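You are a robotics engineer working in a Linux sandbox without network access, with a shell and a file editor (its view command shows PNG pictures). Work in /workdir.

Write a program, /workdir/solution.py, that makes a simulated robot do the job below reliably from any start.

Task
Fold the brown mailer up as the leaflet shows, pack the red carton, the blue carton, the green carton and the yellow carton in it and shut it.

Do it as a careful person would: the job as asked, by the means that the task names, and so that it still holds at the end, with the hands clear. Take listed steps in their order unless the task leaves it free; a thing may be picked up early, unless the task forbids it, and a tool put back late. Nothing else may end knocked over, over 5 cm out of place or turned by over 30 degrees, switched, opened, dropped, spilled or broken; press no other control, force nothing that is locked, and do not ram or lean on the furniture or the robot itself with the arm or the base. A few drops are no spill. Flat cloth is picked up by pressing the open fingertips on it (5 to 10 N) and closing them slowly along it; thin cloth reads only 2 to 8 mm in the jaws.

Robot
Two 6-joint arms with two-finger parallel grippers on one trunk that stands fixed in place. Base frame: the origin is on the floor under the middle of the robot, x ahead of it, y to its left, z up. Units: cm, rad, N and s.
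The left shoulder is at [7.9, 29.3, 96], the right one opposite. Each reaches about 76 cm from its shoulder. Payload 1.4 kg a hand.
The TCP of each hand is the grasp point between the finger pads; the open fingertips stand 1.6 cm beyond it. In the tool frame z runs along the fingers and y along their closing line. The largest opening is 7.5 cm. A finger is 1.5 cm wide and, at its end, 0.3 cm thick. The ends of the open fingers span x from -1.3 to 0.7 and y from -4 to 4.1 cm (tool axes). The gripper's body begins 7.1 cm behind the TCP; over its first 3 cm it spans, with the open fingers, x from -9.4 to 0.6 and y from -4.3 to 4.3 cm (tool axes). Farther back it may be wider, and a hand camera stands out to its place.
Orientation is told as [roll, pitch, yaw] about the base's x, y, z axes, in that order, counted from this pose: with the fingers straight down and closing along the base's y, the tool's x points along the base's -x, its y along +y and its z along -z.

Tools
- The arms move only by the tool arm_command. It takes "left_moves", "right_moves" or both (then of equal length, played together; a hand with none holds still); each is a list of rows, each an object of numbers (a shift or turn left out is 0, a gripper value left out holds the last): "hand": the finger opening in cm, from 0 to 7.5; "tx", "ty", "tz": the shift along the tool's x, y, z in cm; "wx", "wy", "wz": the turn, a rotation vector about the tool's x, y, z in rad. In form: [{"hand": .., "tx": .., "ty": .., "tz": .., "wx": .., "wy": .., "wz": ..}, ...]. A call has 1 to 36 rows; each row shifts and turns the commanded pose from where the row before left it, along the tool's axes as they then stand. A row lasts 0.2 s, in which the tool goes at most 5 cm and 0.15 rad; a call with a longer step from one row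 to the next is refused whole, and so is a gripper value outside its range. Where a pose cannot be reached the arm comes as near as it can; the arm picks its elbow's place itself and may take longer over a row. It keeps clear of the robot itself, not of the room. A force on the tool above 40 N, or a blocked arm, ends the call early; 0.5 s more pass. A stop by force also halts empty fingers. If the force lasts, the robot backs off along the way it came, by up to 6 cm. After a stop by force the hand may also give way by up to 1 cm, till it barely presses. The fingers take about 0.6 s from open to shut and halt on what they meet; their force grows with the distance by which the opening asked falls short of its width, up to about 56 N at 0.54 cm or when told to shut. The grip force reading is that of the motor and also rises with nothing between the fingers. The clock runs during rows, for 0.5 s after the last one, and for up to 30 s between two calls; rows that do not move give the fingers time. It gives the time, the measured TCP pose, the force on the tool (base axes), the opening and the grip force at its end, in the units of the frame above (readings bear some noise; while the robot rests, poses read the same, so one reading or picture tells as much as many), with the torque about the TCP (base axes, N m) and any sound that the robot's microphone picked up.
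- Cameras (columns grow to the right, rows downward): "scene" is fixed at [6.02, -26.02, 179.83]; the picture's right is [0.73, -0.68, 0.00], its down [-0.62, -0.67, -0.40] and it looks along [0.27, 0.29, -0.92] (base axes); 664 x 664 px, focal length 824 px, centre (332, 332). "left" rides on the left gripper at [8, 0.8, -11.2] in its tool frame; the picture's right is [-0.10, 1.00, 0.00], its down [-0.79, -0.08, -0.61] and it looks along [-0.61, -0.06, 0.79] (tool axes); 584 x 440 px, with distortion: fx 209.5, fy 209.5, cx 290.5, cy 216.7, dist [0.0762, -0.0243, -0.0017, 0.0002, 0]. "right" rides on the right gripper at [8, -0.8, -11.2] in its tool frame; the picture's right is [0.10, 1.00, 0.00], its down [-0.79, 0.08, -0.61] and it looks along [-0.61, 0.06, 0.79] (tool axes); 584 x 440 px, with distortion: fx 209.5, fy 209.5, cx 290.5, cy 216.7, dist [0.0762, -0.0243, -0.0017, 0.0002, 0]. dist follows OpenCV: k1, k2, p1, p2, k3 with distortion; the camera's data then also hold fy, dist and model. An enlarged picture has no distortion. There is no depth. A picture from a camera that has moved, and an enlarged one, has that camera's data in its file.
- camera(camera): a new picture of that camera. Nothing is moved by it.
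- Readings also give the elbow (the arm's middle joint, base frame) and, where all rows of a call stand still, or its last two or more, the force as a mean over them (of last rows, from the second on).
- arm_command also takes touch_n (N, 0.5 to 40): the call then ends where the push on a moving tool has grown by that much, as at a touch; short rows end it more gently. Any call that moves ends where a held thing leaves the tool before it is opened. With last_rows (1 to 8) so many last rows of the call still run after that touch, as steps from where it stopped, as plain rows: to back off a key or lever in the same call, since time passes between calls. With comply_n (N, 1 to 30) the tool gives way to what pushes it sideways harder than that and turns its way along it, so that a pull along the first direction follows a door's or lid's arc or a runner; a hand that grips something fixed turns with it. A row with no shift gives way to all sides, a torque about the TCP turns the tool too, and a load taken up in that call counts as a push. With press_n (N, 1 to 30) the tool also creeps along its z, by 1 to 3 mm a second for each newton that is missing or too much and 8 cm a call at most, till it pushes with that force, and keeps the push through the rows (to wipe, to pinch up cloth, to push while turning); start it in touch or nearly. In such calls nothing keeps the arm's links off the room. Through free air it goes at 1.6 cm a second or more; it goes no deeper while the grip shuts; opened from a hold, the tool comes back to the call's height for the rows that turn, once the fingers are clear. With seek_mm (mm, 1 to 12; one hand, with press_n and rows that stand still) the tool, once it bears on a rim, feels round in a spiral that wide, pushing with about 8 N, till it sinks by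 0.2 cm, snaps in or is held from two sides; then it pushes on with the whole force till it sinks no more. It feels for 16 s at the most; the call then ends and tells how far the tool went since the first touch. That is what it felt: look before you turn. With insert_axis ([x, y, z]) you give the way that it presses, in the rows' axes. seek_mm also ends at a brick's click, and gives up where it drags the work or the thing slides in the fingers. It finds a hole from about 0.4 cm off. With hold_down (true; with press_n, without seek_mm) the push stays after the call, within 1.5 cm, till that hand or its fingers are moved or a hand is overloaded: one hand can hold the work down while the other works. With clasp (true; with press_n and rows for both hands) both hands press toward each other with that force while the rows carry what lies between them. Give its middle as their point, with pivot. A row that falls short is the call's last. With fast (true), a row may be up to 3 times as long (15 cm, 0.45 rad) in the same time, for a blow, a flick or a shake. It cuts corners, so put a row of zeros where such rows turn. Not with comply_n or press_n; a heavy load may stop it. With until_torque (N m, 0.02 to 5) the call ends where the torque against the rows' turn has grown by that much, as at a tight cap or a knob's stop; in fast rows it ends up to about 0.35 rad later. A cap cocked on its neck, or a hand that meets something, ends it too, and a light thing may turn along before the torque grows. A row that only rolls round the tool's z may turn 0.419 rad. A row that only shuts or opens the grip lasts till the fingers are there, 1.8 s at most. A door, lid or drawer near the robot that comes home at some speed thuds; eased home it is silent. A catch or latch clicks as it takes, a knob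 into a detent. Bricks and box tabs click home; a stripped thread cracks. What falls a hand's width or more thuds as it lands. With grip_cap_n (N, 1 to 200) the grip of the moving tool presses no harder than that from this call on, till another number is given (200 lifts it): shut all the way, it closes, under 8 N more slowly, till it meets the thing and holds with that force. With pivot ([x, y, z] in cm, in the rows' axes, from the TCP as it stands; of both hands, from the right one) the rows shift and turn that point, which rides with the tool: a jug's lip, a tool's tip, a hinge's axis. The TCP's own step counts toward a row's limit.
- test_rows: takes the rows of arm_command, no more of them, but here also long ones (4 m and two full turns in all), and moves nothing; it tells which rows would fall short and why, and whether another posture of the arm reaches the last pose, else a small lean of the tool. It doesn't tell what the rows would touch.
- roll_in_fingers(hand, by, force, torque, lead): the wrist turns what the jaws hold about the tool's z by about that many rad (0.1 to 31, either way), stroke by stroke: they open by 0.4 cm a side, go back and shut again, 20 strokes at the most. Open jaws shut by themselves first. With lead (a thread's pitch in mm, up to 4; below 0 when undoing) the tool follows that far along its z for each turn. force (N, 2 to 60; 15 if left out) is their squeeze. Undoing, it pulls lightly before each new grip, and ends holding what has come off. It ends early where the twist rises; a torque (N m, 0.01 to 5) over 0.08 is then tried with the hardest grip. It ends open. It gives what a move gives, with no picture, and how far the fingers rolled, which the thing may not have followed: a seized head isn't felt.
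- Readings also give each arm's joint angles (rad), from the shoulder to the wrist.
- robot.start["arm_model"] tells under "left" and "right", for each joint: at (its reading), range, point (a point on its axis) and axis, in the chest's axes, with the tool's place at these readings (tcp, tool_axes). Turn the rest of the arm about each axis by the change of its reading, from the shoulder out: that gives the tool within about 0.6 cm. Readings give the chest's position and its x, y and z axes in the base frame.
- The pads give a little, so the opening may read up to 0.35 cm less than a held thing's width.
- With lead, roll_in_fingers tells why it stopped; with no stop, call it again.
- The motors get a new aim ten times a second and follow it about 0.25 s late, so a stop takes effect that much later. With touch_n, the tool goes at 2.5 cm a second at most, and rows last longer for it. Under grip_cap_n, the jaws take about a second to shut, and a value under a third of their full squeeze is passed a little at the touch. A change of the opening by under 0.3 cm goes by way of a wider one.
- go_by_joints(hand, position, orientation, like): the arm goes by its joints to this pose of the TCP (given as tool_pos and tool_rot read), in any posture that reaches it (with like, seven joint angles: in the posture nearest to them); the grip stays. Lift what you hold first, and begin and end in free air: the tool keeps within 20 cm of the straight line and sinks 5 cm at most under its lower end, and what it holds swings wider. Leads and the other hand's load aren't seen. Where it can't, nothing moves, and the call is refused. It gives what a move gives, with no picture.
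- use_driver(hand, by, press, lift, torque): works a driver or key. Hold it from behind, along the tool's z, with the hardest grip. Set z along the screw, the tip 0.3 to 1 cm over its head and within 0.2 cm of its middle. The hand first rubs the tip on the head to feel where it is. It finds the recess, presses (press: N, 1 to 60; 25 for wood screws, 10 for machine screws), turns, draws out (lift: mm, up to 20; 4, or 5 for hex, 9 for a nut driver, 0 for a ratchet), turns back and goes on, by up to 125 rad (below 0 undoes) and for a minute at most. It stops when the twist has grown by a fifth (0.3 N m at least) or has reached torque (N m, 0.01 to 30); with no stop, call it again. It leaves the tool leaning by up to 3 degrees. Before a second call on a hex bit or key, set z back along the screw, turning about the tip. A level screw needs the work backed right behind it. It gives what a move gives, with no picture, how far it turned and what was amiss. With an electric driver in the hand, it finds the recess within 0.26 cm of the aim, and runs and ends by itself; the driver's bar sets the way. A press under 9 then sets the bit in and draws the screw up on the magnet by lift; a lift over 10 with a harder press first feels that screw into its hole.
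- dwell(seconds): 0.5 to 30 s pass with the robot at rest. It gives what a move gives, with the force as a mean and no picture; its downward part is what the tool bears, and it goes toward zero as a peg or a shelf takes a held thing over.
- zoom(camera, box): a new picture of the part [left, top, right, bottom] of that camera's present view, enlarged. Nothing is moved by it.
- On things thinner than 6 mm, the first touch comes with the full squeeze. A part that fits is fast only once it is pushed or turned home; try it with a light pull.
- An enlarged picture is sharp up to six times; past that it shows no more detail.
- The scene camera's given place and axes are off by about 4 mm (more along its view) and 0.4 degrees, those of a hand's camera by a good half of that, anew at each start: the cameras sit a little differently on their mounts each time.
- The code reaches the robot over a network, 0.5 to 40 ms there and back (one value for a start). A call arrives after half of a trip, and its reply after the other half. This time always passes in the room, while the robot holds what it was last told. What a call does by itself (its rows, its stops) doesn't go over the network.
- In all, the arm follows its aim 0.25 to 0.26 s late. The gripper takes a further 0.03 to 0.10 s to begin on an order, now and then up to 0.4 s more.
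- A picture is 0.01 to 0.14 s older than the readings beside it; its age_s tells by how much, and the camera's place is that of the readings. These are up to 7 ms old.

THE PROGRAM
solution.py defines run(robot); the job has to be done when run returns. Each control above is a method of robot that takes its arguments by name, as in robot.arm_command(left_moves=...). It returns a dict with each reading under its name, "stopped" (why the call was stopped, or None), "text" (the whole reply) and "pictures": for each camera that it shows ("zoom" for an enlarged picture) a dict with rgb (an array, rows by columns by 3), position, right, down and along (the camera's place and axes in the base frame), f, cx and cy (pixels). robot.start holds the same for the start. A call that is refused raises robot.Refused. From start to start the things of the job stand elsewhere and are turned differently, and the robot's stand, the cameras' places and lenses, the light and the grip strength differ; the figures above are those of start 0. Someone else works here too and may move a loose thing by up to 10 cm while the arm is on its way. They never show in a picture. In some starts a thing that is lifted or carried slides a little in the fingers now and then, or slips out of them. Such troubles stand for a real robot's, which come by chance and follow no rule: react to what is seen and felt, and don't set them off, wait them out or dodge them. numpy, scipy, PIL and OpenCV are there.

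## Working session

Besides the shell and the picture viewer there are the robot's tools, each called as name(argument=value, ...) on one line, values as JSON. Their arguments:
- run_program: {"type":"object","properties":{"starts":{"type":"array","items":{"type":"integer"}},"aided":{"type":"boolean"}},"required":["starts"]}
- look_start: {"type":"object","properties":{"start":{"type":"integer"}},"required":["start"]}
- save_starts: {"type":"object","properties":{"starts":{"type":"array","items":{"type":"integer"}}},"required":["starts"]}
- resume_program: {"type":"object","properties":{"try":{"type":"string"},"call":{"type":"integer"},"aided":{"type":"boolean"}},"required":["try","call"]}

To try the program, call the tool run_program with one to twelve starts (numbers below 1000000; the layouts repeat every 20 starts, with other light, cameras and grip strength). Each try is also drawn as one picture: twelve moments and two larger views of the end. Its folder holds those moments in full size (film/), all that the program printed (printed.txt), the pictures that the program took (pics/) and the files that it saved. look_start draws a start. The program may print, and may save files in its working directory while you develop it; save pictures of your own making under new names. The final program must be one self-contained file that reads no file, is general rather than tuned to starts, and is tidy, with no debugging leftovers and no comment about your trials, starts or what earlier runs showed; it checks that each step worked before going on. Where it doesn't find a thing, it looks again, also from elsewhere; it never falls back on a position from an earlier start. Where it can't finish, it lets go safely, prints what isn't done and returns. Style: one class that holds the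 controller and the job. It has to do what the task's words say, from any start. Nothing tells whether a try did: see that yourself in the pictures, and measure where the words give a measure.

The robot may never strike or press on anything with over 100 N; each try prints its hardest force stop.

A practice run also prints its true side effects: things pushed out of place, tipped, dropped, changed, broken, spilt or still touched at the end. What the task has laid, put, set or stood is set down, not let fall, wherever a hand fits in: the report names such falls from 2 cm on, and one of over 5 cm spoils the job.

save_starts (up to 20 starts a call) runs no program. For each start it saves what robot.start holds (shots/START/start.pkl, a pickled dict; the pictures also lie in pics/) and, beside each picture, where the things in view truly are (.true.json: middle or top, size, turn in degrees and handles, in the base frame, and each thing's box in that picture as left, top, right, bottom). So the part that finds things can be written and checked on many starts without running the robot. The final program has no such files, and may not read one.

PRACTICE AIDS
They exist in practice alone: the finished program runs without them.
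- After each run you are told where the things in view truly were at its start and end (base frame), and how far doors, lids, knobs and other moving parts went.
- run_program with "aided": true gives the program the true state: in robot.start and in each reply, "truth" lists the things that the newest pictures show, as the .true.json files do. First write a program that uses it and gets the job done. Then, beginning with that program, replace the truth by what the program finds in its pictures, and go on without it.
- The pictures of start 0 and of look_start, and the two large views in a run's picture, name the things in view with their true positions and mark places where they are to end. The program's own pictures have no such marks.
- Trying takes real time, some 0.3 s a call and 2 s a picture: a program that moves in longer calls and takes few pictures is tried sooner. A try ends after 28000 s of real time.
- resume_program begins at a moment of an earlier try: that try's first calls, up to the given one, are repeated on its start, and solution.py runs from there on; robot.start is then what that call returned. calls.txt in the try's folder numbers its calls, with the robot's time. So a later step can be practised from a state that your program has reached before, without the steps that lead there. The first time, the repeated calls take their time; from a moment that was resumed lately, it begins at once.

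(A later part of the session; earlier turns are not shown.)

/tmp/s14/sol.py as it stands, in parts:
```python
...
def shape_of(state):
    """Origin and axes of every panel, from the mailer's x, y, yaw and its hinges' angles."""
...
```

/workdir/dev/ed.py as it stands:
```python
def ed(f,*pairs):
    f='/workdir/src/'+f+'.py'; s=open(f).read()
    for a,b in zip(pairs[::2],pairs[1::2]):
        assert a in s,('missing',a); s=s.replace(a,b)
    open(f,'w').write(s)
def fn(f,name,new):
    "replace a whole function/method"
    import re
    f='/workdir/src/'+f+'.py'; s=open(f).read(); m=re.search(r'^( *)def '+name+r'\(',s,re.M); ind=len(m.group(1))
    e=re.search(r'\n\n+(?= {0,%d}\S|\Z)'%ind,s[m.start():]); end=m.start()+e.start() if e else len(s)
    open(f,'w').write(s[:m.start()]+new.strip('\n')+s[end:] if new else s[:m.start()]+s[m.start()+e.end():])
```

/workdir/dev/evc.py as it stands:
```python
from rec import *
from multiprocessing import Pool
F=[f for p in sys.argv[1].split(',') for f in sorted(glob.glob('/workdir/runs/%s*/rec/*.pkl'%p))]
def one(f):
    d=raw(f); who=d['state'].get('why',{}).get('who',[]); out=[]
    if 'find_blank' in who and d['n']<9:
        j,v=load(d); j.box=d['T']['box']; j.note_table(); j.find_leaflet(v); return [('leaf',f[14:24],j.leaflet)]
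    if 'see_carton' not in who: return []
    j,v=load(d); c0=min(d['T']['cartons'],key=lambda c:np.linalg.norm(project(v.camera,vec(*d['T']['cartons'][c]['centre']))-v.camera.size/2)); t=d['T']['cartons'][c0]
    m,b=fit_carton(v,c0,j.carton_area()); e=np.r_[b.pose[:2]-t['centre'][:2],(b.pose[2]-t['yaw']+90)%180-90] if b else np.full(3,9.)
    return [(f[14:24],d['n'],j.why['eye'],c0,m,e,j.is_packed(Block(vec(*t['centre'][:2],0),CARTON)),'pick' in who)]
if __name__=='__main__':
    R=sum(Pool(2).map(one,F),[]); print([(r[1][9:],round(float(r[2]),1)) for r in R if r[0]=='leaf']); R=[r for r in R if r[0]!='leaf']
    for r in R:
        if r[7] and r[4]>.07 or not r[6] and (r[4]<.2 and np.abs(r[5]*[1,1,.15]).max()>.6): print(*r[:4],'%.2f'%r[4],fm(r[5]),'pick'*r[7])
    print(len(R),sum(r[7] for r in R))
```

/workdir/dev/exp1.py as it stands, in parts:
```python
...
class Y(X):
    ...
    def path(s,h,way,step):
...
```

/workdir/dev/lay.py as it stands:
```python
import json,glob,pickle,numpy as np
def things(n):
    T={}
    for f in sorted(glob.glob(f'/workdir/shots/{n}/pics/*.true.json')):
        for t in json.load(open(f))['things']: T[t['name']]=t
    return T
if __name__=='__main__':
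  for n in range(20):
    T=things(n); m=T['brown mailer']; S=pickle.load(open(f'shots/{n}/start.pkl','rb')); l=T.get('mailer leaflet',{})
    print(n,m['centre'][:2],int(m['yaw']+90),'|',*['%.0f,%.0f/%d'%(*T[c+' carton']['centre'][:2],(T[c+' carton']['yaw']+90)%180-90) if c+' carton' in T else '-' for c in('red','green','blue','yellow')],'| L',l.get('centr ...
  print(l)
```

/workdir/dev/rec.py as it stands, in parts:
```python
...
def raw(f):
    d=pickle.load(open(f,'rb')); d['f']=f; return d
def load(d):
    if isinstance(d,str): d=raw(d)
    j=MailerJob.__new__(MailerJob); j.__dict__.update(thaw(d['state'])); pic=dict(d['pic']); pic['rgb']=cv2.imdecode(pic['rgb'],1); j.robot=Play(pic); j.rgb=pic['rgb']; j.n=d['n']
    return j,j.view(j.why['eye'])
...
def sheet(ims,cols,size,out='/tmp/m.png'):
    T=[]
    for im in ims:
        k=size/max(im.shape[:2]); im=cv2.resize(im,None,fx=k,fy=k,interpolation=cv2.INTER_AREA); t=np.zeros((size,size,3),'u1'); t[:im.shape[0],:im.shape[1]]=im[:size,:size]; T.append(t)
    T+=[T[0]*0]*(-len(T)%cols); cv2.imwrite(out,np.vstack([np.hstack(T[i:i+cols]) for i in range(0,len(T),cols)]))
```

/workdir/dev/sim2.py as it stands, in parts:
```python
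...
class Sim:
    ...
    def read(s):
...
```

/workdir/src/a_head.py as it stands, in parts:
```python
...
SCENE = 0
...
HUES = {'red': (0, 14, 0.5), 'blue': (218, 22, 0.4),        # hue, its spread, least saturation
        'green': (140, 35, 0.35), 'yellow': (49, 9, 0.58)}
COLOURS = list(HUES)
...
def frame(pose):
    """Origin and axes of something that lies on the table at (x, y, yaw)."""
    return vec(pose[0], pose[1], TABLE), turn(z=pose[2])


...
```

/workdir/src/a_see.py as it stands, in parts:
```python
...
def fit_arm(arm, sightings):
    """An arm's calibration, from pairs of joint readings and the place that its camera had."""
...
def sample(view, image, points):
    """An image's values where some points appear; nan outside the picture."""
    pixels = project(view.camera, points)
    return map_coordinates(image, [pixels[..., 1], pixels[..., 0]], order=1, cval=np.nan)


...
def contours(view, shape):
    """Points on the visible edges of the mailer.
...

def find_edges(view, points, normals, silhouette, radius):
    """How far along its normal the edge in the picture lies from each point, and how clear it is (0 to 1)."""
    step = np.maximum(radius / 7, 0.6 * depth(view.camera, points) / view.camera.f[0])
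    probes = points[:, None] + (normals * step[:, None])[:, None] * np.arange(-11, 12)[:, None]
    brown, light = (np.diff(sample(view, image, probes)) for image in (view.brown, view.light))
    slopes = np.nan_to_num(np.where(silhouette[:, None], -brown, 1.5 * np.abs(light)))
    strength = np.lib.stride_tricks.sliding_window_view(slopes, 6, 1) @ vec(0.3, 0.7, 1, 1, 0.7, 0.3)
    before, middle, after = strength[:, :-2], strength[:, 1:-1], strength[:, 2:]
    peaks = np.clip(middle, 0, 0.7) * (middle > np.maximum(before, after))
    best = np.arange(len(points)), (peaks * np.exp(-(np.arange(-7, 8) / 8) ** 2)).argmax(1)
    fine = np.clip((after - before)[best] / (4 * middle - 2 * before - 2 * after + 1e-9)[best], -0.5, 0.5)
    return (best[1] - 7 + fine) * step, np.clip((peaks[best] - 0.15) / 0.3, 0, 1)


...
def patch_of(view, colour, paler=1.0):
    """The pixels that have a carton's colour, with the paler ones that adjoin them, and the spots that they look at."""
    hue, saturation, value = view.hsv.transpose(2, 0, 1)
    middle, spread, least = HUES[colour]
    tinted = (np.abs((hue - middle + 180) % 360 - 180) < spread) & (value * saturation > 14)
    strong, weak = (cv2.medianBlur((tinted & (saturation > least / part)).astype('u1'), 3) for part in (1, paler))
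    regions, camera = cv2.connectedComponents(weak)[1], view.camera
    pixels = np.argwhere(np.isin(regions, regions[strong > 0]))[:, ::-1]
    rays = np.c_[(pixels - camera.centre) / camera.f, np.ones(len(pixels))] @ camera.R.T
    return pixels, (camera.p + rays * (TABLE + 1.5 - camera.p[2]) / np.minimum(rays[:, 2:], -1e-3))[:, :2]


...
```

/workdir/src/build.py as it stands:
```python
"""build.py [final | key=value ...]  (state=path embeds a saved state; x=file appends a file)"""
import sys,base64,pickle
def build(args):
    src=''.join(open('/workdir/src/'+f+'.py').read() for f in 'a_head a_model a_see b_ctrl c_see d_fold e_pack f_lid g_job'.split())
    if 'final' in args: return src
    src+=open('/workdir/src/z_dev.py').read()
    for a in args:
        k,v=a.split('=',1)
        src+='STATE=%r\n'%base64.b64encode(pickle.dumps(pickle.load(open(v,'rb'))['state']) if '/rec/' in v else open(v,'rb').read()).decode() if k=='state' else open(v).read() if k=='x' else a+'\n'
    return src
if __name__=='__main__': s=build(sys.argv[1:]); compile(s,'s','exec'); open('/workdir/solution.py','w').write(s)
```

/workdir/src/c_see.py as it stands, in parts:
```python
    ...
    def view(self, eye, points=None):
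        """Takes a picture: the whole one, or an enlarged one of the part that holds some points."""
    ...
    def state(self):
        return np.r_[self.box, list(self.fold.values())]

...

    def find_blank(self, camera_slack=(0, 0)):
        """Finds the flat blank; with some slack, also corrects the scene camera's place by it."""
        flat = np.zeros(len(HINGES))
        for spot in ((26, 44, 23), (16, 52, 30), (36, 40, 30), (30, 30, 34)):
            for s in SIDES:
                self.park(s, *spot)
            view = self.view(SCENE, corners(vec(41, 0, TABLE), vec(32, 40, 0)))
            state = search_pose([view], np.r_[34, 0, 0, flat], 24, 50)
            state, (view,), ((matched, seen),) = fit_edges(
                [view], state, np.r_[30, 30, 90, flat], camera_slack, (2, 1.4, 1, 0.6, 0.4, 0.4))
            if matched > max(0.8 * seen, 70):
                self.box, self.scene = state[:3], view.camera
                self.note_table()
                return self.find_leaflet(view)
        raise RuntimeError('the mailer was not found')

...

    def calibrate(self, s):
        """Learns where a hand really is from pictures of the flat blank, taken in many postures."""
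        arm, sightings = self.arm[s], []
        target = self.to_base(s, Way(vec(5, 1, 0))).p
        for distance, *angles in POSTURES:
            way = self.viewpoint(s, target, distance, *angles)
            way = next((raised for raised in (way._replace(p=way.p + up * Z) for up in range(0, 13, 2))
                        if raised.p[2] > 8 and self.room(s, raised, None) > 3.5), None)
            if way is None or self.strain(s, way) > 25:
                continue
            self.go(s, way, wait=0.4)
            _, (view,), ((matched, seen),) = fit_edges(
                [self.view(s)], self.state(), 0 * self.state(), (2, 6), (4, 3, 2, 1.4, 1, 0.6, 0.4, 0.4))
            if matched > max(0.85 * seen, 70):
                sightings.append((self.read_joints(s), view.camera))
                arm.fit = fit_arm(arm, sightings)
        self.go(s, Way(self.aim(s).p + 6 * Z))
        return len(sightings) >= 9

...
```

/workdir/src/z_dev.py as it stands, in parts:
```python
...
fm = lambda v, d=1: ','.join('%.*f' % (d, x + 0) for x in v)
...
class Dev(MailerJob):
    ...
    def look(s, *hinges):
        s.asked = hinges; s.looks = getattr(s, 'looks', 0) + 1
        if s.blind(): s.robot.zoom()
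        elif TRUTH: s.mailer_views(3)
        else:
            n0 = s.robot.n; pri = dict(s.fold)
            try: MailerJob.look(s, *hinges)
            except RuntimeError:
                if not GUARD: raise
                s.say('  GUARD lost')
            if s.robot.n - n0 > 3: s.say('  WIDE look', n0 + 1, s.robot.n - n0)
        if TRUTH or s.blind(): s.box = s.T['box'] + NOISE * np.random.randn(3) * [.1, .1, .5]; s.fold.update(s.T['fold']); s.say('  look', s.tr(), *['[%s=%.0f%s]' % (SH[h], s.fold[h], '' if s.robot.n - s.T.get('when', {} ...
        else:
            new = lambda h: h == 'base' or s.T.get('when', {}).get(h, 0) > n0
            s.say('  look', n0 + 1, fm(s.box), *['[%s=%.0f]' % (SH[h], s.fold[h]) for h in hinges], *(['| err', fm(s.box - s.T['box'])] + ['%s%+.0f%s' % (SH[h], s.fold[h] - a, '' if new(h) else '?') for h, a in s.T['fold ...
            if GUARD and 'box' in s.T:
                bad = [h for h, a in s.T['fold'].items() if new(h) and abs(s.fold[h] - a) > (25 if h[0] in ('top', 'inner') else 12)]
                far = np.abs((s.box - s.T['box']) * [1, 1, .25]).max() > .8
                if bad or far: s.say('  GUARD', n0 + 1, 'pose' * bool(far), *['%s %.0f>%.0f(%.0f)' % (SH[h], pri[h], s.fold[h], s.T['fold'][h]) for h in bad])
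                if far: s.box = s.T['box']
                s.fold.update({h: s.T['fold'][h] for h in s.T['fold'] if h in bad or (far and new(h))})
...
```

```bash
cd /workdir/dev && cat > a11.py <<'EOF'
from rec import *
j,v=load('/workdir/runs/070_start5/rec/0089.pkl'); ims=[]
for p in (1,1.7,2.8):
    px,_=patch_of(v,'yellow',p); im=j.rgb[...,::-1].copy(); im[px[:,1],px[:,0]]=(255,0,255); ims.append(im)
sheet(ims,3,330); h,w=v.light.shape
for x,y in ((165,90),(165,110),(190,150),(160,204),(140,200),(180,195),(100,15),(100,150),(140,252)): print(x,y,v.hsv[int(y*w/340),int(x*w/340)].round(2))
EOF
python3 a11.py
```

```text
165 90 [42.05  0.76 55.69]
165 110 [ 43.34   0.74 128.77]
190 150 [ 39.86   0.37 115.69]
160 204 [ 39.8    0.28 162.08]
140 200 [ 31.53   0.11 106.92]
180 195 [ 41.11   0.43 158.57]
100 15 [39.12  0.39 74.5 ]
100 150 [38.06  0.09 71.04]
140 252 [ 30.18   0.32 130.74]
```

View /tmp/m.png

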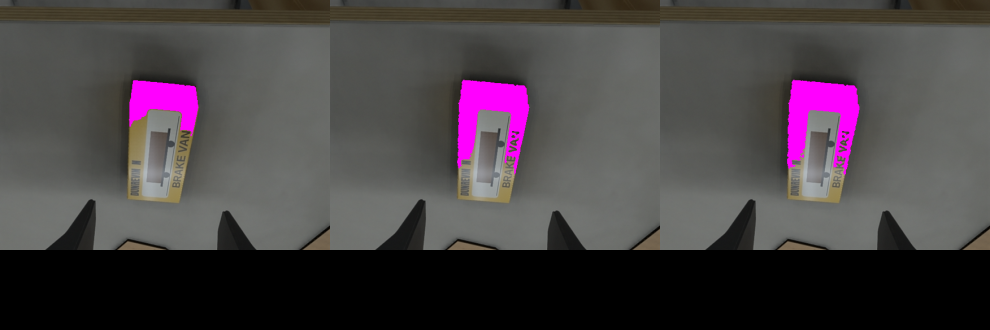

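```bash
cd /workdir && cat > /tmp/e3.py <<'EOF'
import sys; sys.path.insert(0,'/workdir/dev')
from ed import *
ed('a_see',"""    tinted = (np.abs((hue - middle + 180) % 360 - 180) < spread) & (value * saturation > 14)
    strong, weak = (cv2.medianBlur((tinted & (saturation > least / part)).astype('u1'), 3) for part in (1, paler))
""","""    off = np.where(value * saturation > 14, np.abs((hue - middle + 180) % 360 - 180), 180)
    strong, weak = (cv2.medianBlur(((off < spread + 2 * (part - 1)) & (saturation > least / part)).astype('u1'), 3)
                    for part in (1, paler))
""","def find_edges(view",'''def table_colour(view, state):
    """The colour that the grey table has round the mailer."""
    points, normals, _, silhouette = contours(view, shape_of(state))
    channels = cv2.split(cv2.cvtColor(view.hsv, cv2.COLOR_HSV2RGB))
    colour = np.nanmedian([sample(view, channel, (points + normals)[silhouette]) for channel in channels], axis=1)
    return colour / colour[1]


def find_edges(view''')
ed('c_see',"                self.box, self.scene = state[:3], view.camera\n","                self.box, self.scene = state[:3], view.camera\n                self.grey[SCENE] *= table_colour(view, state)\n",
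"                arm.fit = fit_arm(arm, sightings)\n","                arm.fit = fit_arm(arm, sightings)\n                self.grey[s] *= table_colour(view, self.state()) ** (1 / len(sightings))\n")
EOF
python3 /tmp/e3.py; cd dev; cat > a12.py <<'EOF'
from rec import *
for r in sorted(glob.glob('/workdir/runs/070*')):
    o={}
    for f in sorted(glob.glob(r+'/rec/00[0-7]*.pkl')):
        d=raw(f); who=d['state']['why']['who']
        if not ('calibrate' in who or 'find_blank' in who) or d['n']%3==1 and 'calibrate' in who: continue
        j,v=load(d); j.box=d['T']['box']; e=j.why['eye']; c=table_colour(v,j.state()); j.grey[e]=j.grey[e]*c; v=j.view(e); H=[]
        for col in COLOURS:
            px,sp=patch_of(v,col); t=d['T']['cartons'].get(col); px=px[np.linalg.norm(sp-t['centre'][:2],axis=1)<3] if t else []
            H.append((np.median((v.hsv[px[:,1],px[:,0],0]+60)%360)-60) if len(px)>30 else np.nan)
        o.setdefault(e,[]).append(np.r_[c[0]*100,c[2]*100,H,sample(v,v.hsv[...,0],frame(j.box)[0][None])])
    print(r[-1],*['| '+fm(np.nanmedian(x,0),0) for x in o.values()])
EOF
python3 a12.py 2>/dev/null; sed -n 1,12p sim2.py | cut -c1-200; tail -12 sim2.py | cut -c1-220
```

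```text
0 | 102,99,1,219,147,47,32 | 103,96,1,220,143,45,31 | 103,97,2,219,144,45,31
1 | 101,97,-0,221,147,46,34 | 102,96,2,219,143,45,33 | 102,97,2,220,136,45,33
2 | 102,98,1,221,148,46,32 | 102,97,3,219,145,45,32 | 103,97,2,219,144,45,32
3 | 101,97,3,nan,143,47,220 | 103,96,1,219,144,46,31 | 103,97,2,220,143,46,33
4 | 101,98,-0,220,149,47,31 | 103,96,1,220,146,45,31 | 103,96,1,221,147,45,31
5 | 102,98,-1,218,149,46,31 | 103,96,2,219,144,45,31 | 103,96,2,219,144,45,32
6 | 102,97,-0,220,147,46,31 | 102,96,1,219,145,45,31 | 102,97,1,219,144,45,32
7 | 102,96,-5,220,147,46,33 | 103,96,2,219,146,45,31 | 103,97,3,219,140,46,33
"""stand-in v2: python3 sim2.py START FIRST LAST [key=value..]"""
import os,sys; os.environ['OMP_NUM_THREADS']='1'; sys.path[:0]=['/workdir/dev','/workdir/src']
import model
from model import *
from lay import things
rect=lambda a,b,c,d:[(a,c),(b,c),(b,d),(a,d)]
for k,p in enumerate(PAN):
    if p[0]=='base': PAN[k]=(*p[:4],[rect(-5.15,-1.08,-8.83,8.83),rect(1.08,5.15,-8.83,8.83),rect(-1.08,1.08,-7.94,7.94),rect(-1.08,1.08,8.41,8.83),rect(-1.08,1.08,-8.83,-8.41)])
    if p[0][1:]=='i': p[4].append(np.array([(-1,20.3),(1,20.3),(.8,20.58),(-.8,20.58)])*[1,1 if p[0][0]=='L' else -1])
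LONG=dict(F='front wall',B='back wall',Lid='lid',T='tuck flap',**{s[0].upper()+b:s+' '+a for s in('left','right') for a,b in (('front ear','fe'),('back ear','be'),('outer wall','o'),('wall top','t'),(
HL=dict(F=17,B=17,Lid=15.4,T=14.5,**{s+k:v for s in 'LR' for k,v in dict(fe=5,be=5,o=10.3,t=9.7,i=9.7,w=9).items()})
COL=dict(red='.8 .1 .1',green='.1 .6 .2',blue='.1 .2 .8',yellow='.9 .8 .1')
        x,y=np.meshgrid(np.arange(w)+.5,np.arange(h)+.5); V=np.stack([(x-cx)/f,(y-cy)/f,x*0+1],-1).reshape(-1,3)@A.T; V/=np.linalg.norm(V,axis=1)[:,None]; n=len(V); gid=np.zeros(n,np.int32); N=np.zeros(n*3); m=s.m
        m.geom_group[:]=[n_[:5] in(camera[0]+'_cam',camera[0]+'_sta') for n_ in s.names]; mujoco.mj_multiRay(m,s.d,p/100,V.ravel(),np.array([1,0,0,0,0,0],np.uint8),1,-1,gid,np.zeros(n),N,n,3.)
        col=m.geom_rgba[:,:3].copy(); col[[n_[:2] in('l_','r_') for n_ in s.names]]=.2; im=np.where(gid[:,None]<0,.5,col[gid]*(.7+.3*(N.reshape(-1,3)@[-.45,.35,.8]))[:,None])*255
        return dict(s.read(),pictures={'zoom' if box else camera:dict(rgb=im.reshape(h,w,3).astype('u1'),position=p,right=A[:,0],down=A[:,1],along=A[:,2],f=f,cx=cx,cy=cy)})
    def film(s,out='/workdir/dev/s.png',cols=6):
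        F=s.frames[:12]; F=F+[F[0]*0]*(-len(F)%min(cols,len(F))); cv2.imwrite(out,np.vstack([np.hstack(F[i:i+cols]) for i in range(0,len(F),cols)]))
if __name__=='__main__':
    from build import build as mk
    n,a,b=map(int,sys.argv[1:4]); os.makedirs(f'/tmp/s{n}',exist_ok=True); os.chdir(f'/tmp/s{n}'); r=Sim(n); args=[f'FIRST={a}',f'LAST={b}']+sys.argv[4:]
    if a: r.load(a); args.append(f'state=state_{a}.pkl')
    src=mk(args); open('sol.py','w').write(src); G={'__name__':'sol'}; exec(compile(src,'sol.py','exec'),G); G['run'](r)
    if r.frames: r.film()
```

```bash
cd /workdir && sed -i "s/'green': (140, 35, 0.35), 'yellow': (49, 9, 0.58)/'green': (145, 35, 0.35), 'yellow': (47, 8, 0.58)/" src/a_head.py && (cd dev; OMP_NUM_THREADS=1 python3 evc.py 070,062) && python3 src/build.py TRUTH=False GUARD=True LAST=6
```

```text
[('0', 55.7), ('1', 70.7), ('2', 70.3), ('3', 60.5), ('4', 61.4), ('5', 60.6), ('6', 59.5), ('7', 59.8)]
070_start5 85 1 blue 0.03 -0.3,0.7,-0.2 
070_start7 432 1 blue 0.03 -0.0,0.7,-0.0 
240 26
```

run_program(starts=[0,7,10], aided=true)

```text
start 0: the program ran to its end; ended at 642 s after 433 calls; force stops 0; side effects: mailer front is still touched; picture: runs/071_start0/film.png
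truly, at the start (base frame, cm): brown mailer middle [23.4, 1.6, 74.1], turned -111.0 degrees; red carton middle [45.8, 15.9, 75.0], turned -175.0 degrees; brown mailer inside top [23.8, 1.4, 74.3], turned -111.0 degrees; blue carton middle [39.7, -17.5, 75.0], turned -94.0 degrees; green carton middle [49.7, 22.9, 75.0], turned 155.0 degrees; yellow carton middle [50.1, -17.6, 75.0], turned -53.0 degrees; brown mailer left inner wall middle [29.8, 18.1, 74.1], turned to -0.0 degrees (shut 90.0, open 0.0); brown mailer left wall top middle [28.7, 15.3, 74.1], turned to -0.0 degrees (shut 90.0, open 0.0); brown mailer left back ear middle [34.5, 8.8, 74.1], turned to 0.0 degrees (shut 90.0, open 0.0); brown mailer left outer wall middle [27.6, 12.4, 74.1], turned to -0.0 degrees (shut 90.0, open 0.0); brown mailer left lid wing middle [41.6, 4.9, 74.1], turned to 0.0 degrees (shut 90.0, open 0.0); brown mailer left front ear middle [20.1, 14.4, 74.1], turned to -0.0 degrees (shut 90.0, open 0.0); brown mailer back wall middle [30.8, -1.3, 74.1], turned to -0.0 degrees (shut 90.0, open 0.0); brown mailer lid middle [38.0, -4.1, 74.1], turned to -0.0 degrees (shut 90.0, open 0.0); brown mailer front wall middle [16.1, 4.4, 74.1], turned to 0.0 degrees (shut 90.0, open 0.0); mailer leaflet middle [62.2, 2.5, 88.5], turned -90.0 degrees
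truly, at the end (base frame, cm): brown mailer middle [36.5, 0.6, 74.2], turned -90.0 degrees; red carton middle [46.7, 17.6, 75.0], turned -178.0 degrees; brown mailer inside top [36.9, 0.6, 74.3], turned -90.0 degrees; blue carton middle [47.0, -8.5, 75.0], turned -9.0 degrees; green carton middle [49.7, 22.9, 75.0], turned 156.0 degrees; yellow carton middle [49.2, -17.9, 75.0], turned -44.0 degrees; brown mailer front wall middle [31.3, 0.6, 76.9], turned to 88.0 degrees (shut 90.0, open 0.0); brown mailer right front ear middle [33.4, -7.9, 76.8], turned to 89.4 degrees (shut 90.0, open 0.0); brown mailer right inner wall middle [36.4, -7.6, 77.1], turned to 95.6 degrees (shut 90.0, open 0.0); brown mailer right wall top middle [36.4, -8.0, 79.7], turned to 83.6 degrees (shut 90.0, open 0.0); brown mailer right outer wall middle [36.4, -8.3, 76.9], turned to 89.5 degrees (shut 90.0, open 0.0); brown mailer right back ear middle [39.5, -8.0, 76.9], turned to 89.4 degrees (shut 90.0, open 0.0); brown mailer back wall middle [41.8, 0.5, 76.9], turned to 87.2 degrees (shut 90.0, open 0.0); brown mailer left front ear middle [33.6, 9.1, 76.8], turned to 89.4 degrees (shut 90.0, open 0.0); brown mailer lid middle [41.7, 0.5, 84.6], turned to 4.9 degrees (shut 90.0, open 0.0); brown mailer left inner wall middle [36.5, 8.7, 77.1], turned to 99.1 degrees (shut 90.0, open 0.0)
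truly, parts that move: brown mailer left inner wall turns from 90 (shut) to 0 (open) degrees: -0 at the start, -0 to 110.7 on the way, 99.1 at the end; brown mailer left wall top turns from 90 (shut) to 0 (open) degrees: -0 at the start, -0.9 to 98.4 on the way, 80.1 at the end; brown mailer left back ear turns from 90 (shut) to 0 (open) degrees: 0 at the start, -47.3 to 141.1 on the way, 89.4 at the end; brown mailer left outer wall turns from 90 (shut) to 0 (open) degrees: -0 at the start, -0 to 90.5 on the way, 89.5 at the end; brown mailer left lid wing turns from 90 (shut) to 0 (open) degrees: 0 at the start, 0 to 1.3 on the way, 0.3 at the end; brown mailer left front ear turns from 90 (shut) to 0 (open) degrees: -0 at the start, -37.7 to 145 on the way, 89.4 at the end; brown mailer back wall turns from 90 (shut) to 0 (open) degrees: -0 at the start, -0.1 to 152.8 on the way, 87.2 at the end; brown mailer lid turns from 90 (shut) to 0 (open) degrees: -0 at the start, -0 to 17.4 on the way, 4.9 at the end

start 7: the program ran to its end; ended at 539 s after 363 calls; force stops 0; side effects: mailer front is still touched; picture: runs/071_start7/film.png
truly, at the start (base frame, cm): brown mailer middle [33.9, -9.4, 74.1], turned -103.0 degrees; red carton middle [32.7, 15.1, 75.0], turned 103.0 degrees; brown mailer inside top [34.3, -9.5, 74.3], turned -103.0 degrees; blue carton middle [39.7, -30.4, 75.0], turned 135.0 degrees; green carton middle [54.3, 12.8, 75.0], turned 170.0 degrees; yellow carton middle [51.2, -30.7, 75.0], turned 10.0 degrees; brown mailer left front ear middle [28.8, 2.8, 74.1], turned to -0.0 degrees (shut 90.0, open 0.0); brown mailer left outer wall middle [36.5, 1.9, 74.1], turned to -0.0 degrees (shut 90.0, open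 0.0); brown mailer left wall top middle [37.2, 4.9, 74.1], turned to -0.0 degrees (shut 90.0, open 0.0); brown mailer left inner wall middle [37.9, 7.9, 74.1], turned to -0.0 degrees (shut 90.0, open 0.0); brown mailer front wall middle [26.2, -7.6, 74.1], turned to 0.0 degrees (shut 90.0, open 0.0); brown mailer left back ear middle [43.9, -0.7, 74.1], turned to 0.0 degrees (shut 90.0, open 0.0); brown mailer back wall middle [41.6, -11.2, 74.1], turned to -0.0 degrees (shut 90.0, open 0.0); brown mailer right front ear middle [23.9, -18.1, 74.1], turned to -0.0 degrees (shut 90.0, open 0.0); brown mailer left lid wing middle [51.4, -3.5, 74.1], turned to 0.0 degrees (shut 90.0, open 0.0); brown mailer right outer wall middle [31.3, -20.7, 74.1], turned to -0.0 degrees (shut 90.0, open 0.0)
truly, at the end (base frame, cm): brown mailer middle [37.0, -1.5, 74.2], turned -91.0 degrees; red carton middle [46.5, 15.9, 75.0], turned 96.0 degrees; brown mailer inside top [37.4, -1.5, 74.3], turned -91.0 degrees; blue carton middle [42.4, -30.9, 75.0], turned 126.0 degrees; green carton middle [54.3, 12.8, 75.0], turned 170.0 degrees; yellow carton middle [51.2, -30.7, 75.0], turned 10.0 degrees; brown mailer front wall middle [31.7, -1.4, 76.9], turned to 87.5 degrees (shut 90.0, open 0.0); brown mailer right front ear middle [33.8, -10.0, 76.9], turned to 89.4 degrees (shut 90.0, open 0.0); brown mailer right inner wall middle [36.9, -9.6, 77.1], turned to 98.0 degrees (shut 90.0, open 0.0); brown mailer right wall top middle [36.9, -10.0, 79.7], turned to 81.1 degrees (shut 90.0, open 0.0); brown mailer right outer wall middle [36.9, -10.4, 76.9], turned to 89.5 degrees (shut 90.0, open 0.0); brown mailer right back ear middle [39.9, -10.0, 76.9], turned to 89.4 degrees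 (shut 90.0, open 0.0); brown mailer back wall middle [42.2, -1.6, 76.9], turned to 87.6 degrees (shut 90.0, open 0.0); brown mailer left front ear middle [34.0, 7.0, 76.9], turned to 89.4 degrees (shut 90.0, open 0.0); brown mailer lid middle [42.5, -1.6, 84.6], turned to 0.4 degrees (shut 90.0, open 0.0); brown mailer left inner wall middle [37.1, 6.6, 77.1], turned to 98.4 degrees (shut 90.0, open 0.0)
truly, parts that move: brown mailer left front ear turns from 90 (shut) to 0 (open) degrees: -0 at the start, -44.5 to 144.5 on the way, 89.4 at the end; brown mailer left outer wall turns from 90 (shut) to 0 (open) degrees: -0 at the start, -0 to 90.5 on the way, 89.5 at the end; brown mailer left wall top turns from 90 (shut) to 0 (open) degrees: -0 at the start, -1 to 99.1 on the way, 80.8 at the end; brown mailer left inner wall turns from 90 (shut) to 0 (open) degrees: -0 at the start, -0 to 105.1 on the way, 98.4 at the end; brown mailer front wall turns from 90 (shut) to 0 (open) degrees: 0 at the start, 0 to 152.5 on the way, 87.5 at the end; brown mailer left back ear turns from 90 (shut) to 0 (open) degrees: 0 at the start, -53.8 to 142.2 on the way, 89.4 at the end; brown mailer back wall turns from 90 (shut) to 0 (open) degrees: -0 at the start, -0 to 154.8 on the way, 87.6 at the end; brown mailer right front ear turns from 90 (shut) to 0 (open) degrees: -0 at the start, -44.5 to 145.8 on the way, 89.4 at the end

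start 10: the program ran to its end; ended at 739 s after 471 calls; force stops 1, the hardest at 40 N; side effects: none; picture: runs/071_start10/film.png
truly, at the start (base frame, cm): brown mailer middle [41.6, 9.3, 74.1], turned -115.0 degrees; red carton middle [54.9, 30.6, 75.0], turned 147.0 degrees; brown mailer inside top [41.9, 9.1, 74.3], turned -115.0 degrees; blue carton middle [47.2, -12.3, 75.0], turned 166.0 degrees; green carton middle [58.8, 19.8, 75.0], turned -65.0 degrees; yellow carton middle [61.2, -12.1, 75.0], turned -148.0 degrees; brown mailer left front ear middle [39.0, 22.3, 74.1], turned to -0.0 degrees (shut 90.0, open 0.0); brown mailer left inner wall middle [48.9, 25.4, 74.1], turned to -0.0 degrees (shut 90.0, open 0.0); brown mailer left wall top middle [47.7, 22.6, 74.1], turned to -0.0 degrees (shut 90.0, open 0.0); brown mailer left outer wall middle [46.4, 19.8, 74.1], turned to -0.0 degrees (shut 90.0, open 0.0)
truly, at the end (base frame, cm): brown mailer middle [37.5, 3.5, 74.1], turned -90.0 degrees; red carton middle [54.9, 30.6, 75.0], turned 147.0 degrees; brown mailer inside top [37.9, 3.5, 74.3], turned -90.0 degrees; blue carton middle [48.2, -12.3, 75.0], turned 171.0 degrees; green carton middle [61.2, 18.2, 75.0], turned -71.0 degrees; yellow carton middle [61.2, -12.1, 75.0], turned -148.0 degrees; brown mailer left inner wall middle [37.4, 18.4, 80.6], turned to 0.8 degrees (shut 90.0, open 0.0); brown mailer left wall top middle [37.4, 16.4, 78.3], turned to 2.0 degrees (shut 90.0, open 0.0); brown mailer left lid wing middle [42.0, 13.2, 84.7], turned to 1.5 degrees (shut 90.0, open 0.0); brown mailer right lid wing middle [42.2, -6.2, 84.7], turned to 0.0 degrees (shut 90.0, open 0.0); brown mailer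 right wall top middle [37.5, -5.0, 79.7], turned to 80.5 degrees (shut 90.0, open 0.0); brown mailer left outer wall middle [37.4, 14.3, 76.1], turned to 45.6 degrees (shut 90.0, open 0.0); brown mailer right outer wall middle [37.5, -5.3, 76.9], turned to 89.6 degrees (shut 90.0, open 0.0); brown mailer left back ear middle [40.3, 12.2, 76.8], turned to 85.8 degrees (shut 90.0, open 0.0); brown mailer left front ear middle [34.6, 12.1, 76.7], turned to 86.9 degrees (shut 90.0, open 0.0); brown mailer right inner wall middle [37.5, -4.6, 77.1], turned to 98.7 degrees (shut 90.0, open 0.0)
truly, parts that move: brown mailer left front ear turns from 90 (shut) to 0 (open) degrees: -0 at the start, -67.8 to 145.5 on the way, 86.9 at the end; brown mailer left inner wall turns from 90 (shut) to 0 (open) degrees: -0 at the start, -0 to 11.2 on the way, 0.8 at the end; brown mailer left wall top turns from 90 (shut) to 0 (open) degrees: -0 at the start, -0 to 11.5 on the way, 2 at the end; brown mailer left outer wall turns from 90 (shut) to 0 (open) degrees: -0 at the start, -0 to 90.4 on the way, 45.6 at the end; brown mailer front wall turns from 90 (shut) to 0 (open) degrees: 0 at the start, 0 to 159.6 on the way, 91.2 at the end; brown mailer left back ear turns from 90 (shut) to 0 (open) degrees: 0 at the start, -19.8 to 136 on the way, 85.8 at the end; brown mailer back wall turns from 90 (shut) to 0 (open) degrees: -0 at the start, -0.1 to 151.8 on the way, 90.2 at the end; brown mailer left lid wing turns from 90 (shut) to 0 (open) degrees: 0 at the start, 0 to 1.8 on the way, 1.5 at the end
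```

```bash
cd /workdir && cat > dev/sum.py <<'EOF'
"sum.py RUN [start..] : one compact summary per try"
import sys,re,glob
for f in sorted(glob.glob('/workdir/runs/%s_*/log.txt'%sys.argv[1]),key=lambda f:int(re.search(r'start(\d+)',f)[1])):
    n=re.search(r'start(\d+)',f)[1]
    if sys.argv[2:] and n not in sys.argv[2:]: continue
    o=[]
    for l in open(f):
        if l.startswith('== MARK'): o.append('|%s@%s'%(l.split()[2],l.split()[4]))
        elif l.startswith('  look') and '[' in l:
            H=re.findall(r'\[(\w+)=(-?\d+)\]',l); H=H[:1] if H[0][1] in('89','90','91') and len(H)==3 else H
            for h,a in H:
                e=re.search(r' %s([+-]\d+\??)'%h,l.split('|')[-1])
                if a not in('0','-0'): o.append('%s%s'%(h,a)+('(%s)'%e[1] if e and abs(int(e[1].strip('?')))>3 else ''))
        elif 'GUARD' in l or 'WIDE' in l: o.append('<'+' '.join(l.split()).replace('WIDE look','W')[:70]+'>')
        elif '!!' in l:
            if 'thud' in l: o.append('THUD')
        elif l.startswith('  CAL'):
            w=l.split()
            if max(map(float,w[4].split(',')[:3]))>.12 or int(w[2])<10: o.append('<CAL %s %s %s>'%(w[1],w[2],w[4]))
        elif re.match(r'[a-z]|FAILED R|\w*Error|Stopped|The mailer',l): o.append('{'+re.sub(r'stopped in row \d+ |the |\(the read.*|; the comm.*|approached as far as the arm can: ','',l.strip())[:110]+'}')
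        elif l.startswith('END'): o.append('END '+' '.join(re.findall(r'box \S+|\b(?:Lid|T|[LR]w)=\S+',l)))
    p=[]
    for x in o:
        if x[0]=='{' and x in p: x='{"}'
        p.append(x)
    print('##',n,*p)
EOF
python3 dev/sum.py 071; sed -n '/^-- lifting the front/,/MARK 4/p' runs/071_start10/log.txt | grep -v "withdraw\|approach" | cut -c1-130 | head -50
```

```text
## 0 |1@76 |2@134 Lbe16 B14 Lbe30 B29 Lbe31 B91 <GUARD 203 Lbe -25>-25(-13)> |3@204 F50 F90 |4@254 Lbe80 Lfe82 Rbe84 Rfe84 |5@341 Ro47 Ro90 Lo48 Lo90 |6@433 END box 36.5,0.6,0.0/0 Lid=5
## 7 |1@80 |2@95 Lbe15 B29 Lbe31 B90 |3@145 F51 F91 |4@195 Lbe80 Lfe80 Rbe80 Rfe84 |5@282 Ro47 Ro90 Lo47 Lo90 |6@363 END box 37.0,-1.5,-1.0/0
## 10 |1@74 |2@76 Rbe14 <W 99 6> B29 Rbe32 B89 |3@130 F49 F96 |4@182 Lbe77 Lfe80 Rbe80 Rfe80 |5@269 Ro48 Ro90 Lo48 {locking left wall: something is in way of hand} {freeing left hand: something is in way of hand} Lo46 Lt3 Li1 <W 366 6> {"} {"} Lo46 Lt3 <W 389 6> {"} {"} Lo46 Lt3 Li1 <W 412 6> {"} {"} {freeing left hand: (right hand): force on tool passed its limit at 40 N } Lo46 Lt3 Li1 {"} {"} Lo45 Lt4 Li1 {"} {"} {"} Lo45 Lt4 Li2 {FAILED RuntimeError: locking left wall did not work} END box 37.5,3.5,0.0/0 Lid=5
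-- lifting the front wall
  look 134 36.8,4.2,-0.4 | err -0.1,0.2,-0.4
138 188 hold_lid r @5.0,6.2,8.0 e-0.2,-0.1,0.1 F-1,2,3 w4.94  box 36.9,4.0,0.0/0
139 190 pinch r @5.0,6.2,8.0 e0.1,-0.1,0.2 F0,1,4 w0.20  box 37.1,4.1,0.0/0
140 190 carry r @5.0,6.2,8.0 e0.2,-0.0,0.1 F-3,-1,2 w0.20  box 37.4,4.1,0.0/0
141 191 hold_lid r @5.0,6.2,8.0 e0.1,-0.0,0.1 F-5,1,1 w0.20  box 37.4,4.1,1.0/0
  look 142 37.3,4.3,0.0 | err -0.1,0.2,-1.0
144 194 lift_front r @9.7,6.2,6.5 e0.5,-0.1,0.5 F-5,1,2 w0.20  box 38.4,4.2,0.0/18 B=74 Ro=2
  look 145 38.1,4.3,0.2 | err 0.0,0.1,0.2
148 200 lift_front l @-7.7,3.5,4.3 e-0.3,0.2,-0.1 F-1,2,2 w6.99  box 38.0,4.2,0.0/19
149 201 pinch l @-7.7,3.5,4.3 e0.5,-0.2,0.5 F-1,1,1 w0.24  box 37.7,4.1,1.0/13 F=36 B=68 Rbe=-7
153 214 lift_front l @-4.5,3.5,3.6 e0.7,-0.4,0.2 F-1,0,2 w0.24  box 39.3,3.7,0.0/6 F=94 Lbe=-14
154 216 lift_front l @-6.8,3.5,2.9 e-0.5,-0.1,-0.2 F0,-0,1 w0.22  box 37.3,4.1,0.0/0 F=59
155 217 carry l @-6.8,3.5,2.9 e-0.0,-0.0,0.1 F2,-1,-2 w0.22  box 37.0,4.2,1.0/1 F=56 B=73
  look 159 36.8,4.4,0.8 [F=49] | err -0.1,0.2,-0.2
-- folding the front
163 230 press_down r @-0.0,16.8,0.3 e-0.3,0.3,-0.1 F-1,-0,29 w0.00  box 36.9,4.2,1.0/0 Ro=-0
  look 164 36.8,4.5,0.8 | err -0.1,0.3,-0.2
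167 235 fold_front l @-9.5,-3.5,2.5 e-0.2,0.2,-0.0 F-1,3,2 w0.00  box 36.9,4.2,1.0/0
168 238 fold_front l @-2.3,-3.5,3.6 e0.0,-0.0,0.1 F-5,4,3 w0.00  box 37.0,4.2,1.0/0 F=134
  look 169 37.0,4.2,0.4 | err 0.0,-0.0,-0.6
170 240 crease l @-1.9,-3.5,3.4 e-0.4,0.1,0.1 F-4,2,7 w0.00  box 37.0,4.2,1.0/0 F=138 Lfe=-4 Rfe=-4
171 242 crease l @-2.0,-3.5,3.4 e-0.3,-0.0,-0.0 F-1,-2,9 w0.00  box 37.0,4.2,1.0/0 F=141 Lfe=-8 Rfe=-8
172 244 crease l @-1.9,-3.5,3.3 e-0.1,-0.1,-0.1 F-4,-2,15 w0.00  box 37.0,4.2,1.0/0 F=145 Lfe=-17 Rfe=-17
173 246 crease l @-1.7,-3.5,3.0 e-0.2,-0.1,-0.2 F-4,-2,23 w0.00  box 37.0,4.2,1.0/0 F=150 Lfe=-28 Rfe=-28
174 248 crease l @-1.5,-3.5,2.8 e-0.3,0.1,-0.3 F-6,-4,23 w0.00  box 37.0,4.2,1.0/0 F=153 Lfe=-41 Rfe=-41
175 250 crease l @-1.5,-3.5,2.8 e-0.1,-0.1,-0.4 F-3,-3,15 w0.00  box 37.0,4.2,1.0/0 F=157 Lfe=-58 Rfe=-58
176 252 crease l @-1.5,-3.5,2.8 e0.0,-0.1,-0.5 F-1,-5,9 w0.00  box 37.0,4.2,1.0/0 F=160 Lfe=-68 Rfe=-68
177 254 crease l @-1.5,-3.5,2.8 e0.1,-0.1,-0.5 F0,-4,7 w0.00  box 37.0,4.2,1.0/0
178 256 fold_front l @-7.5,-3.5,4.5 e-0.3,0.3,-0.2 F2,-2,-1 w0.00  box 37.0,4.2,1.0/0 F=94 Lfe=-35 Rfe=-35
  look 181 36.9,4.5,0.6 [F=96] | err -0.1,0.3,-0.4
== MARK 4 call 182 t 261.2 box 37.0,4.2,1.0/0 F=94 B=74 Lid=6 Lfe=-35 Lbe=-15 Rfe=-35 Rbe=-7
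```

```bash
cd /workdir && sed -n '/^-- locking the left/,/look 3[45]/p' runs/071_start10/log.txt | cut -c1-130 | head -14; for s in 0 7 10; do echo "## $s" $(sed -n '/MARK 3/,$p' runs/071_start$s/log.txt | grep " B=" | grep -v "MARK" | head -14 | sed -E 's/^[0-9]+ [0-9]+ ([a-z_]+) .* (B=[0-9]+).*/\1:\2/'); done; sed -n '/MARK 1/,/look 17/p' runs/071_start0/log.txt | grep "lift_back\|carry\|look\|cartons\|withdraw l.*B=" | cut -c1-130 | head -24
```

```text
-- locking the left wall
342 528 approach l @9.7,6.8,4.3 e-0.5,-0.2,0.2 F-0,1,2 w0.01  box 37.1,3.9,1.0/1 Lbe=82
343 532 square_back l @5.7,6.8,4.3 e0.0,-0.1,-0.1 F5,1,-0 w0.01  box 37.1,3.9,1.0/1 B=91 Lbe=87 Lo=44
344 533 withdraw l @5.7,6.8,4.3 e0.1,-0.2,-0.1 F-2,0,-1 w0.01  box 37.1,3.9,1.0/1
345 534 withdraw l @9.7,6.8,4.3 e0.2,-0.1,0.0 F-5,-0,2 w0.01  box 37.1,3.9,1.0/1
346 536 withdraw l @0.0,24.0,14.0 e-0.0,-0.5,0.1 F3,1,-0 w7.45  box 37.1,3.9,1.0/1
  look 347 37.0,4.1,0.1 | err -0.1,0.2,-0.9
## 0 carry:B=88 lift_front:B=76 pinch:B=71 withdraw:B=76 lift_front:B=82 pinch:B=80 square_back:B=93 withdraw:B=90 raise_flap:B=88 END box 36.5,0.6,0.0/0 F=88 B=87 Lid=5 Lfe=89 Lbe=89 Lo=90 Lt=80 Li=99 Rfe=89 Rbe=89 Ro=90 Rt=84 Ri=96
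## 7 lift_front:B=76 pinch:B=70 lift_front:B=74 square_back:B=93 withdraw:B=91 seat_tab:B=88 END box 37.0,-1.5,-1.0/0 F=88 B=88 Lfe=89 Lbe=89 Lo=90 Lt=81 Li=98 Rfe=89 Rbe=89 Ro=90 Rt=81 Ri=98
## 10 lift_front:B=74 pinch:B=68 withdraw:B=70 carry:B=73 withdraw:B=76 square_back:B=93 withdraw:B=90 withdraw:B=86 square_back:B=91 END box 37.5,3.5,0.0/0 F=91 B=90 Lid=5 Lfe=87 Lbe=86 Lo=46 Lt=2 Rfe=90 Rbe=89 Ro=90 Rt=80 Ri=99
  look 89 23.4,1.6,-21.0 | err 0.0,0.0,-0.0
  cartons red 15.5,23.1/27 blue 21.9,-11.8/107 green 16.7,29.3/177 yellow 31.6,-8.2/148
  look 103 23.4,1.6,-21.0 | err 0.0,-0.0,-0.0
  cartons red 15.5,23.1/27 blue 29.8,-1.4/167 green 16.7,29.3/177 yellow 31.6,-8.2/148
  look 117 23.4,1.6,-21.0 | err 0.0,-0.0,-0.0
  cartons red 15.6,23.2/26 blue 29.8,-1.4/167 green 16.7,29.3/177 yellow 31.6,-8.2/148
  look 131 23.4,1.6,-21.0 | err 0.0,0.0,-0.0
  cartons red 15.5,23.3/25 blue 29.8,-1.4/167 green 16.7,29.3/177 yellow 31.6,-8.2/148
  look 145 23.4,1.6,-21.1 [B=-0] [Lbe=16] | err -0.0,-0.0,-0.1
148 174 lift_back l @7.0,12.1,1.3 e-0.2,0.0,0.0 F-0,0,1 w3.99  box 23.4,1.6,-21.0/0
149 177 lift_back l @7.0,9.2,1.4 e0.6,0.1,-0.2 F-2,-1,5 w0.26  box 23.4,1.5,-21.0/0 Lbe=58
154 191 lift_back l @4.6,9.2,2.4 e-0.3,-0.0,-0.0 F-0,0,3 w0.20  box 23.4,-0.3,-4.0/0 B=34 Lid=1 Lbe=44
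155 192 lift_back l @5.9,9.2,2.3 e0.6,-0.4,0.5 F-3,-1,2 w0.20  box 23.9,-0.1,-13.0/2 B=30 Lbe=55
  look 156 24.1,-0.1,-12.6 | err 0.4,-0.1,0.4
158 196 carry l @6.2,9.7,2.3 e-0.2,-0.2,0.1 F-4,-1,2 w0.20  box 31.2,1.2,-17.0/0
159 197 withdraw l @6.2,9.7,2.3 e-0.1,-0.1,0.1 F-3,-1,1 w4.00  box 30.2,0.9,-13.0/0 B=13 Lbe=32
  look 162 30.2,1.0,-13.3 [B=14] [Lbe=30] | err -0.0,0.1,-0.3
168 209 lift_back l @7.0,12.1,1.3 e-0.2,0.1,0.0 F-1,1,1 w3.94  box 30.3,0.9,-13.0/13
169 212 lift_back l @7.0,9.2,1.4 e0.8,0.1,-0.2 F3,1,5 w0.25  box 30.3,0.9,-13.0/13 Lbe=58 Lo=2
175 226 lift_back l @4.6,9.2,2.4 e-0.3,-0.9,0.5 F-1,-0,7 w0.20  box 31.1,-1.8,3.0/0 B=61 Lid=0 Lbe=43
176 228 lift_back l @5.9,9.2,2.3 e0.9,-0.1,0.3 F-3,-1,3 w0.20  box 31.0,-0.2,-6.0/0 B=32 Lbe=56
  look 177 31.0,-0.2,-5.9 | err 0.2,0.0,0.1
```

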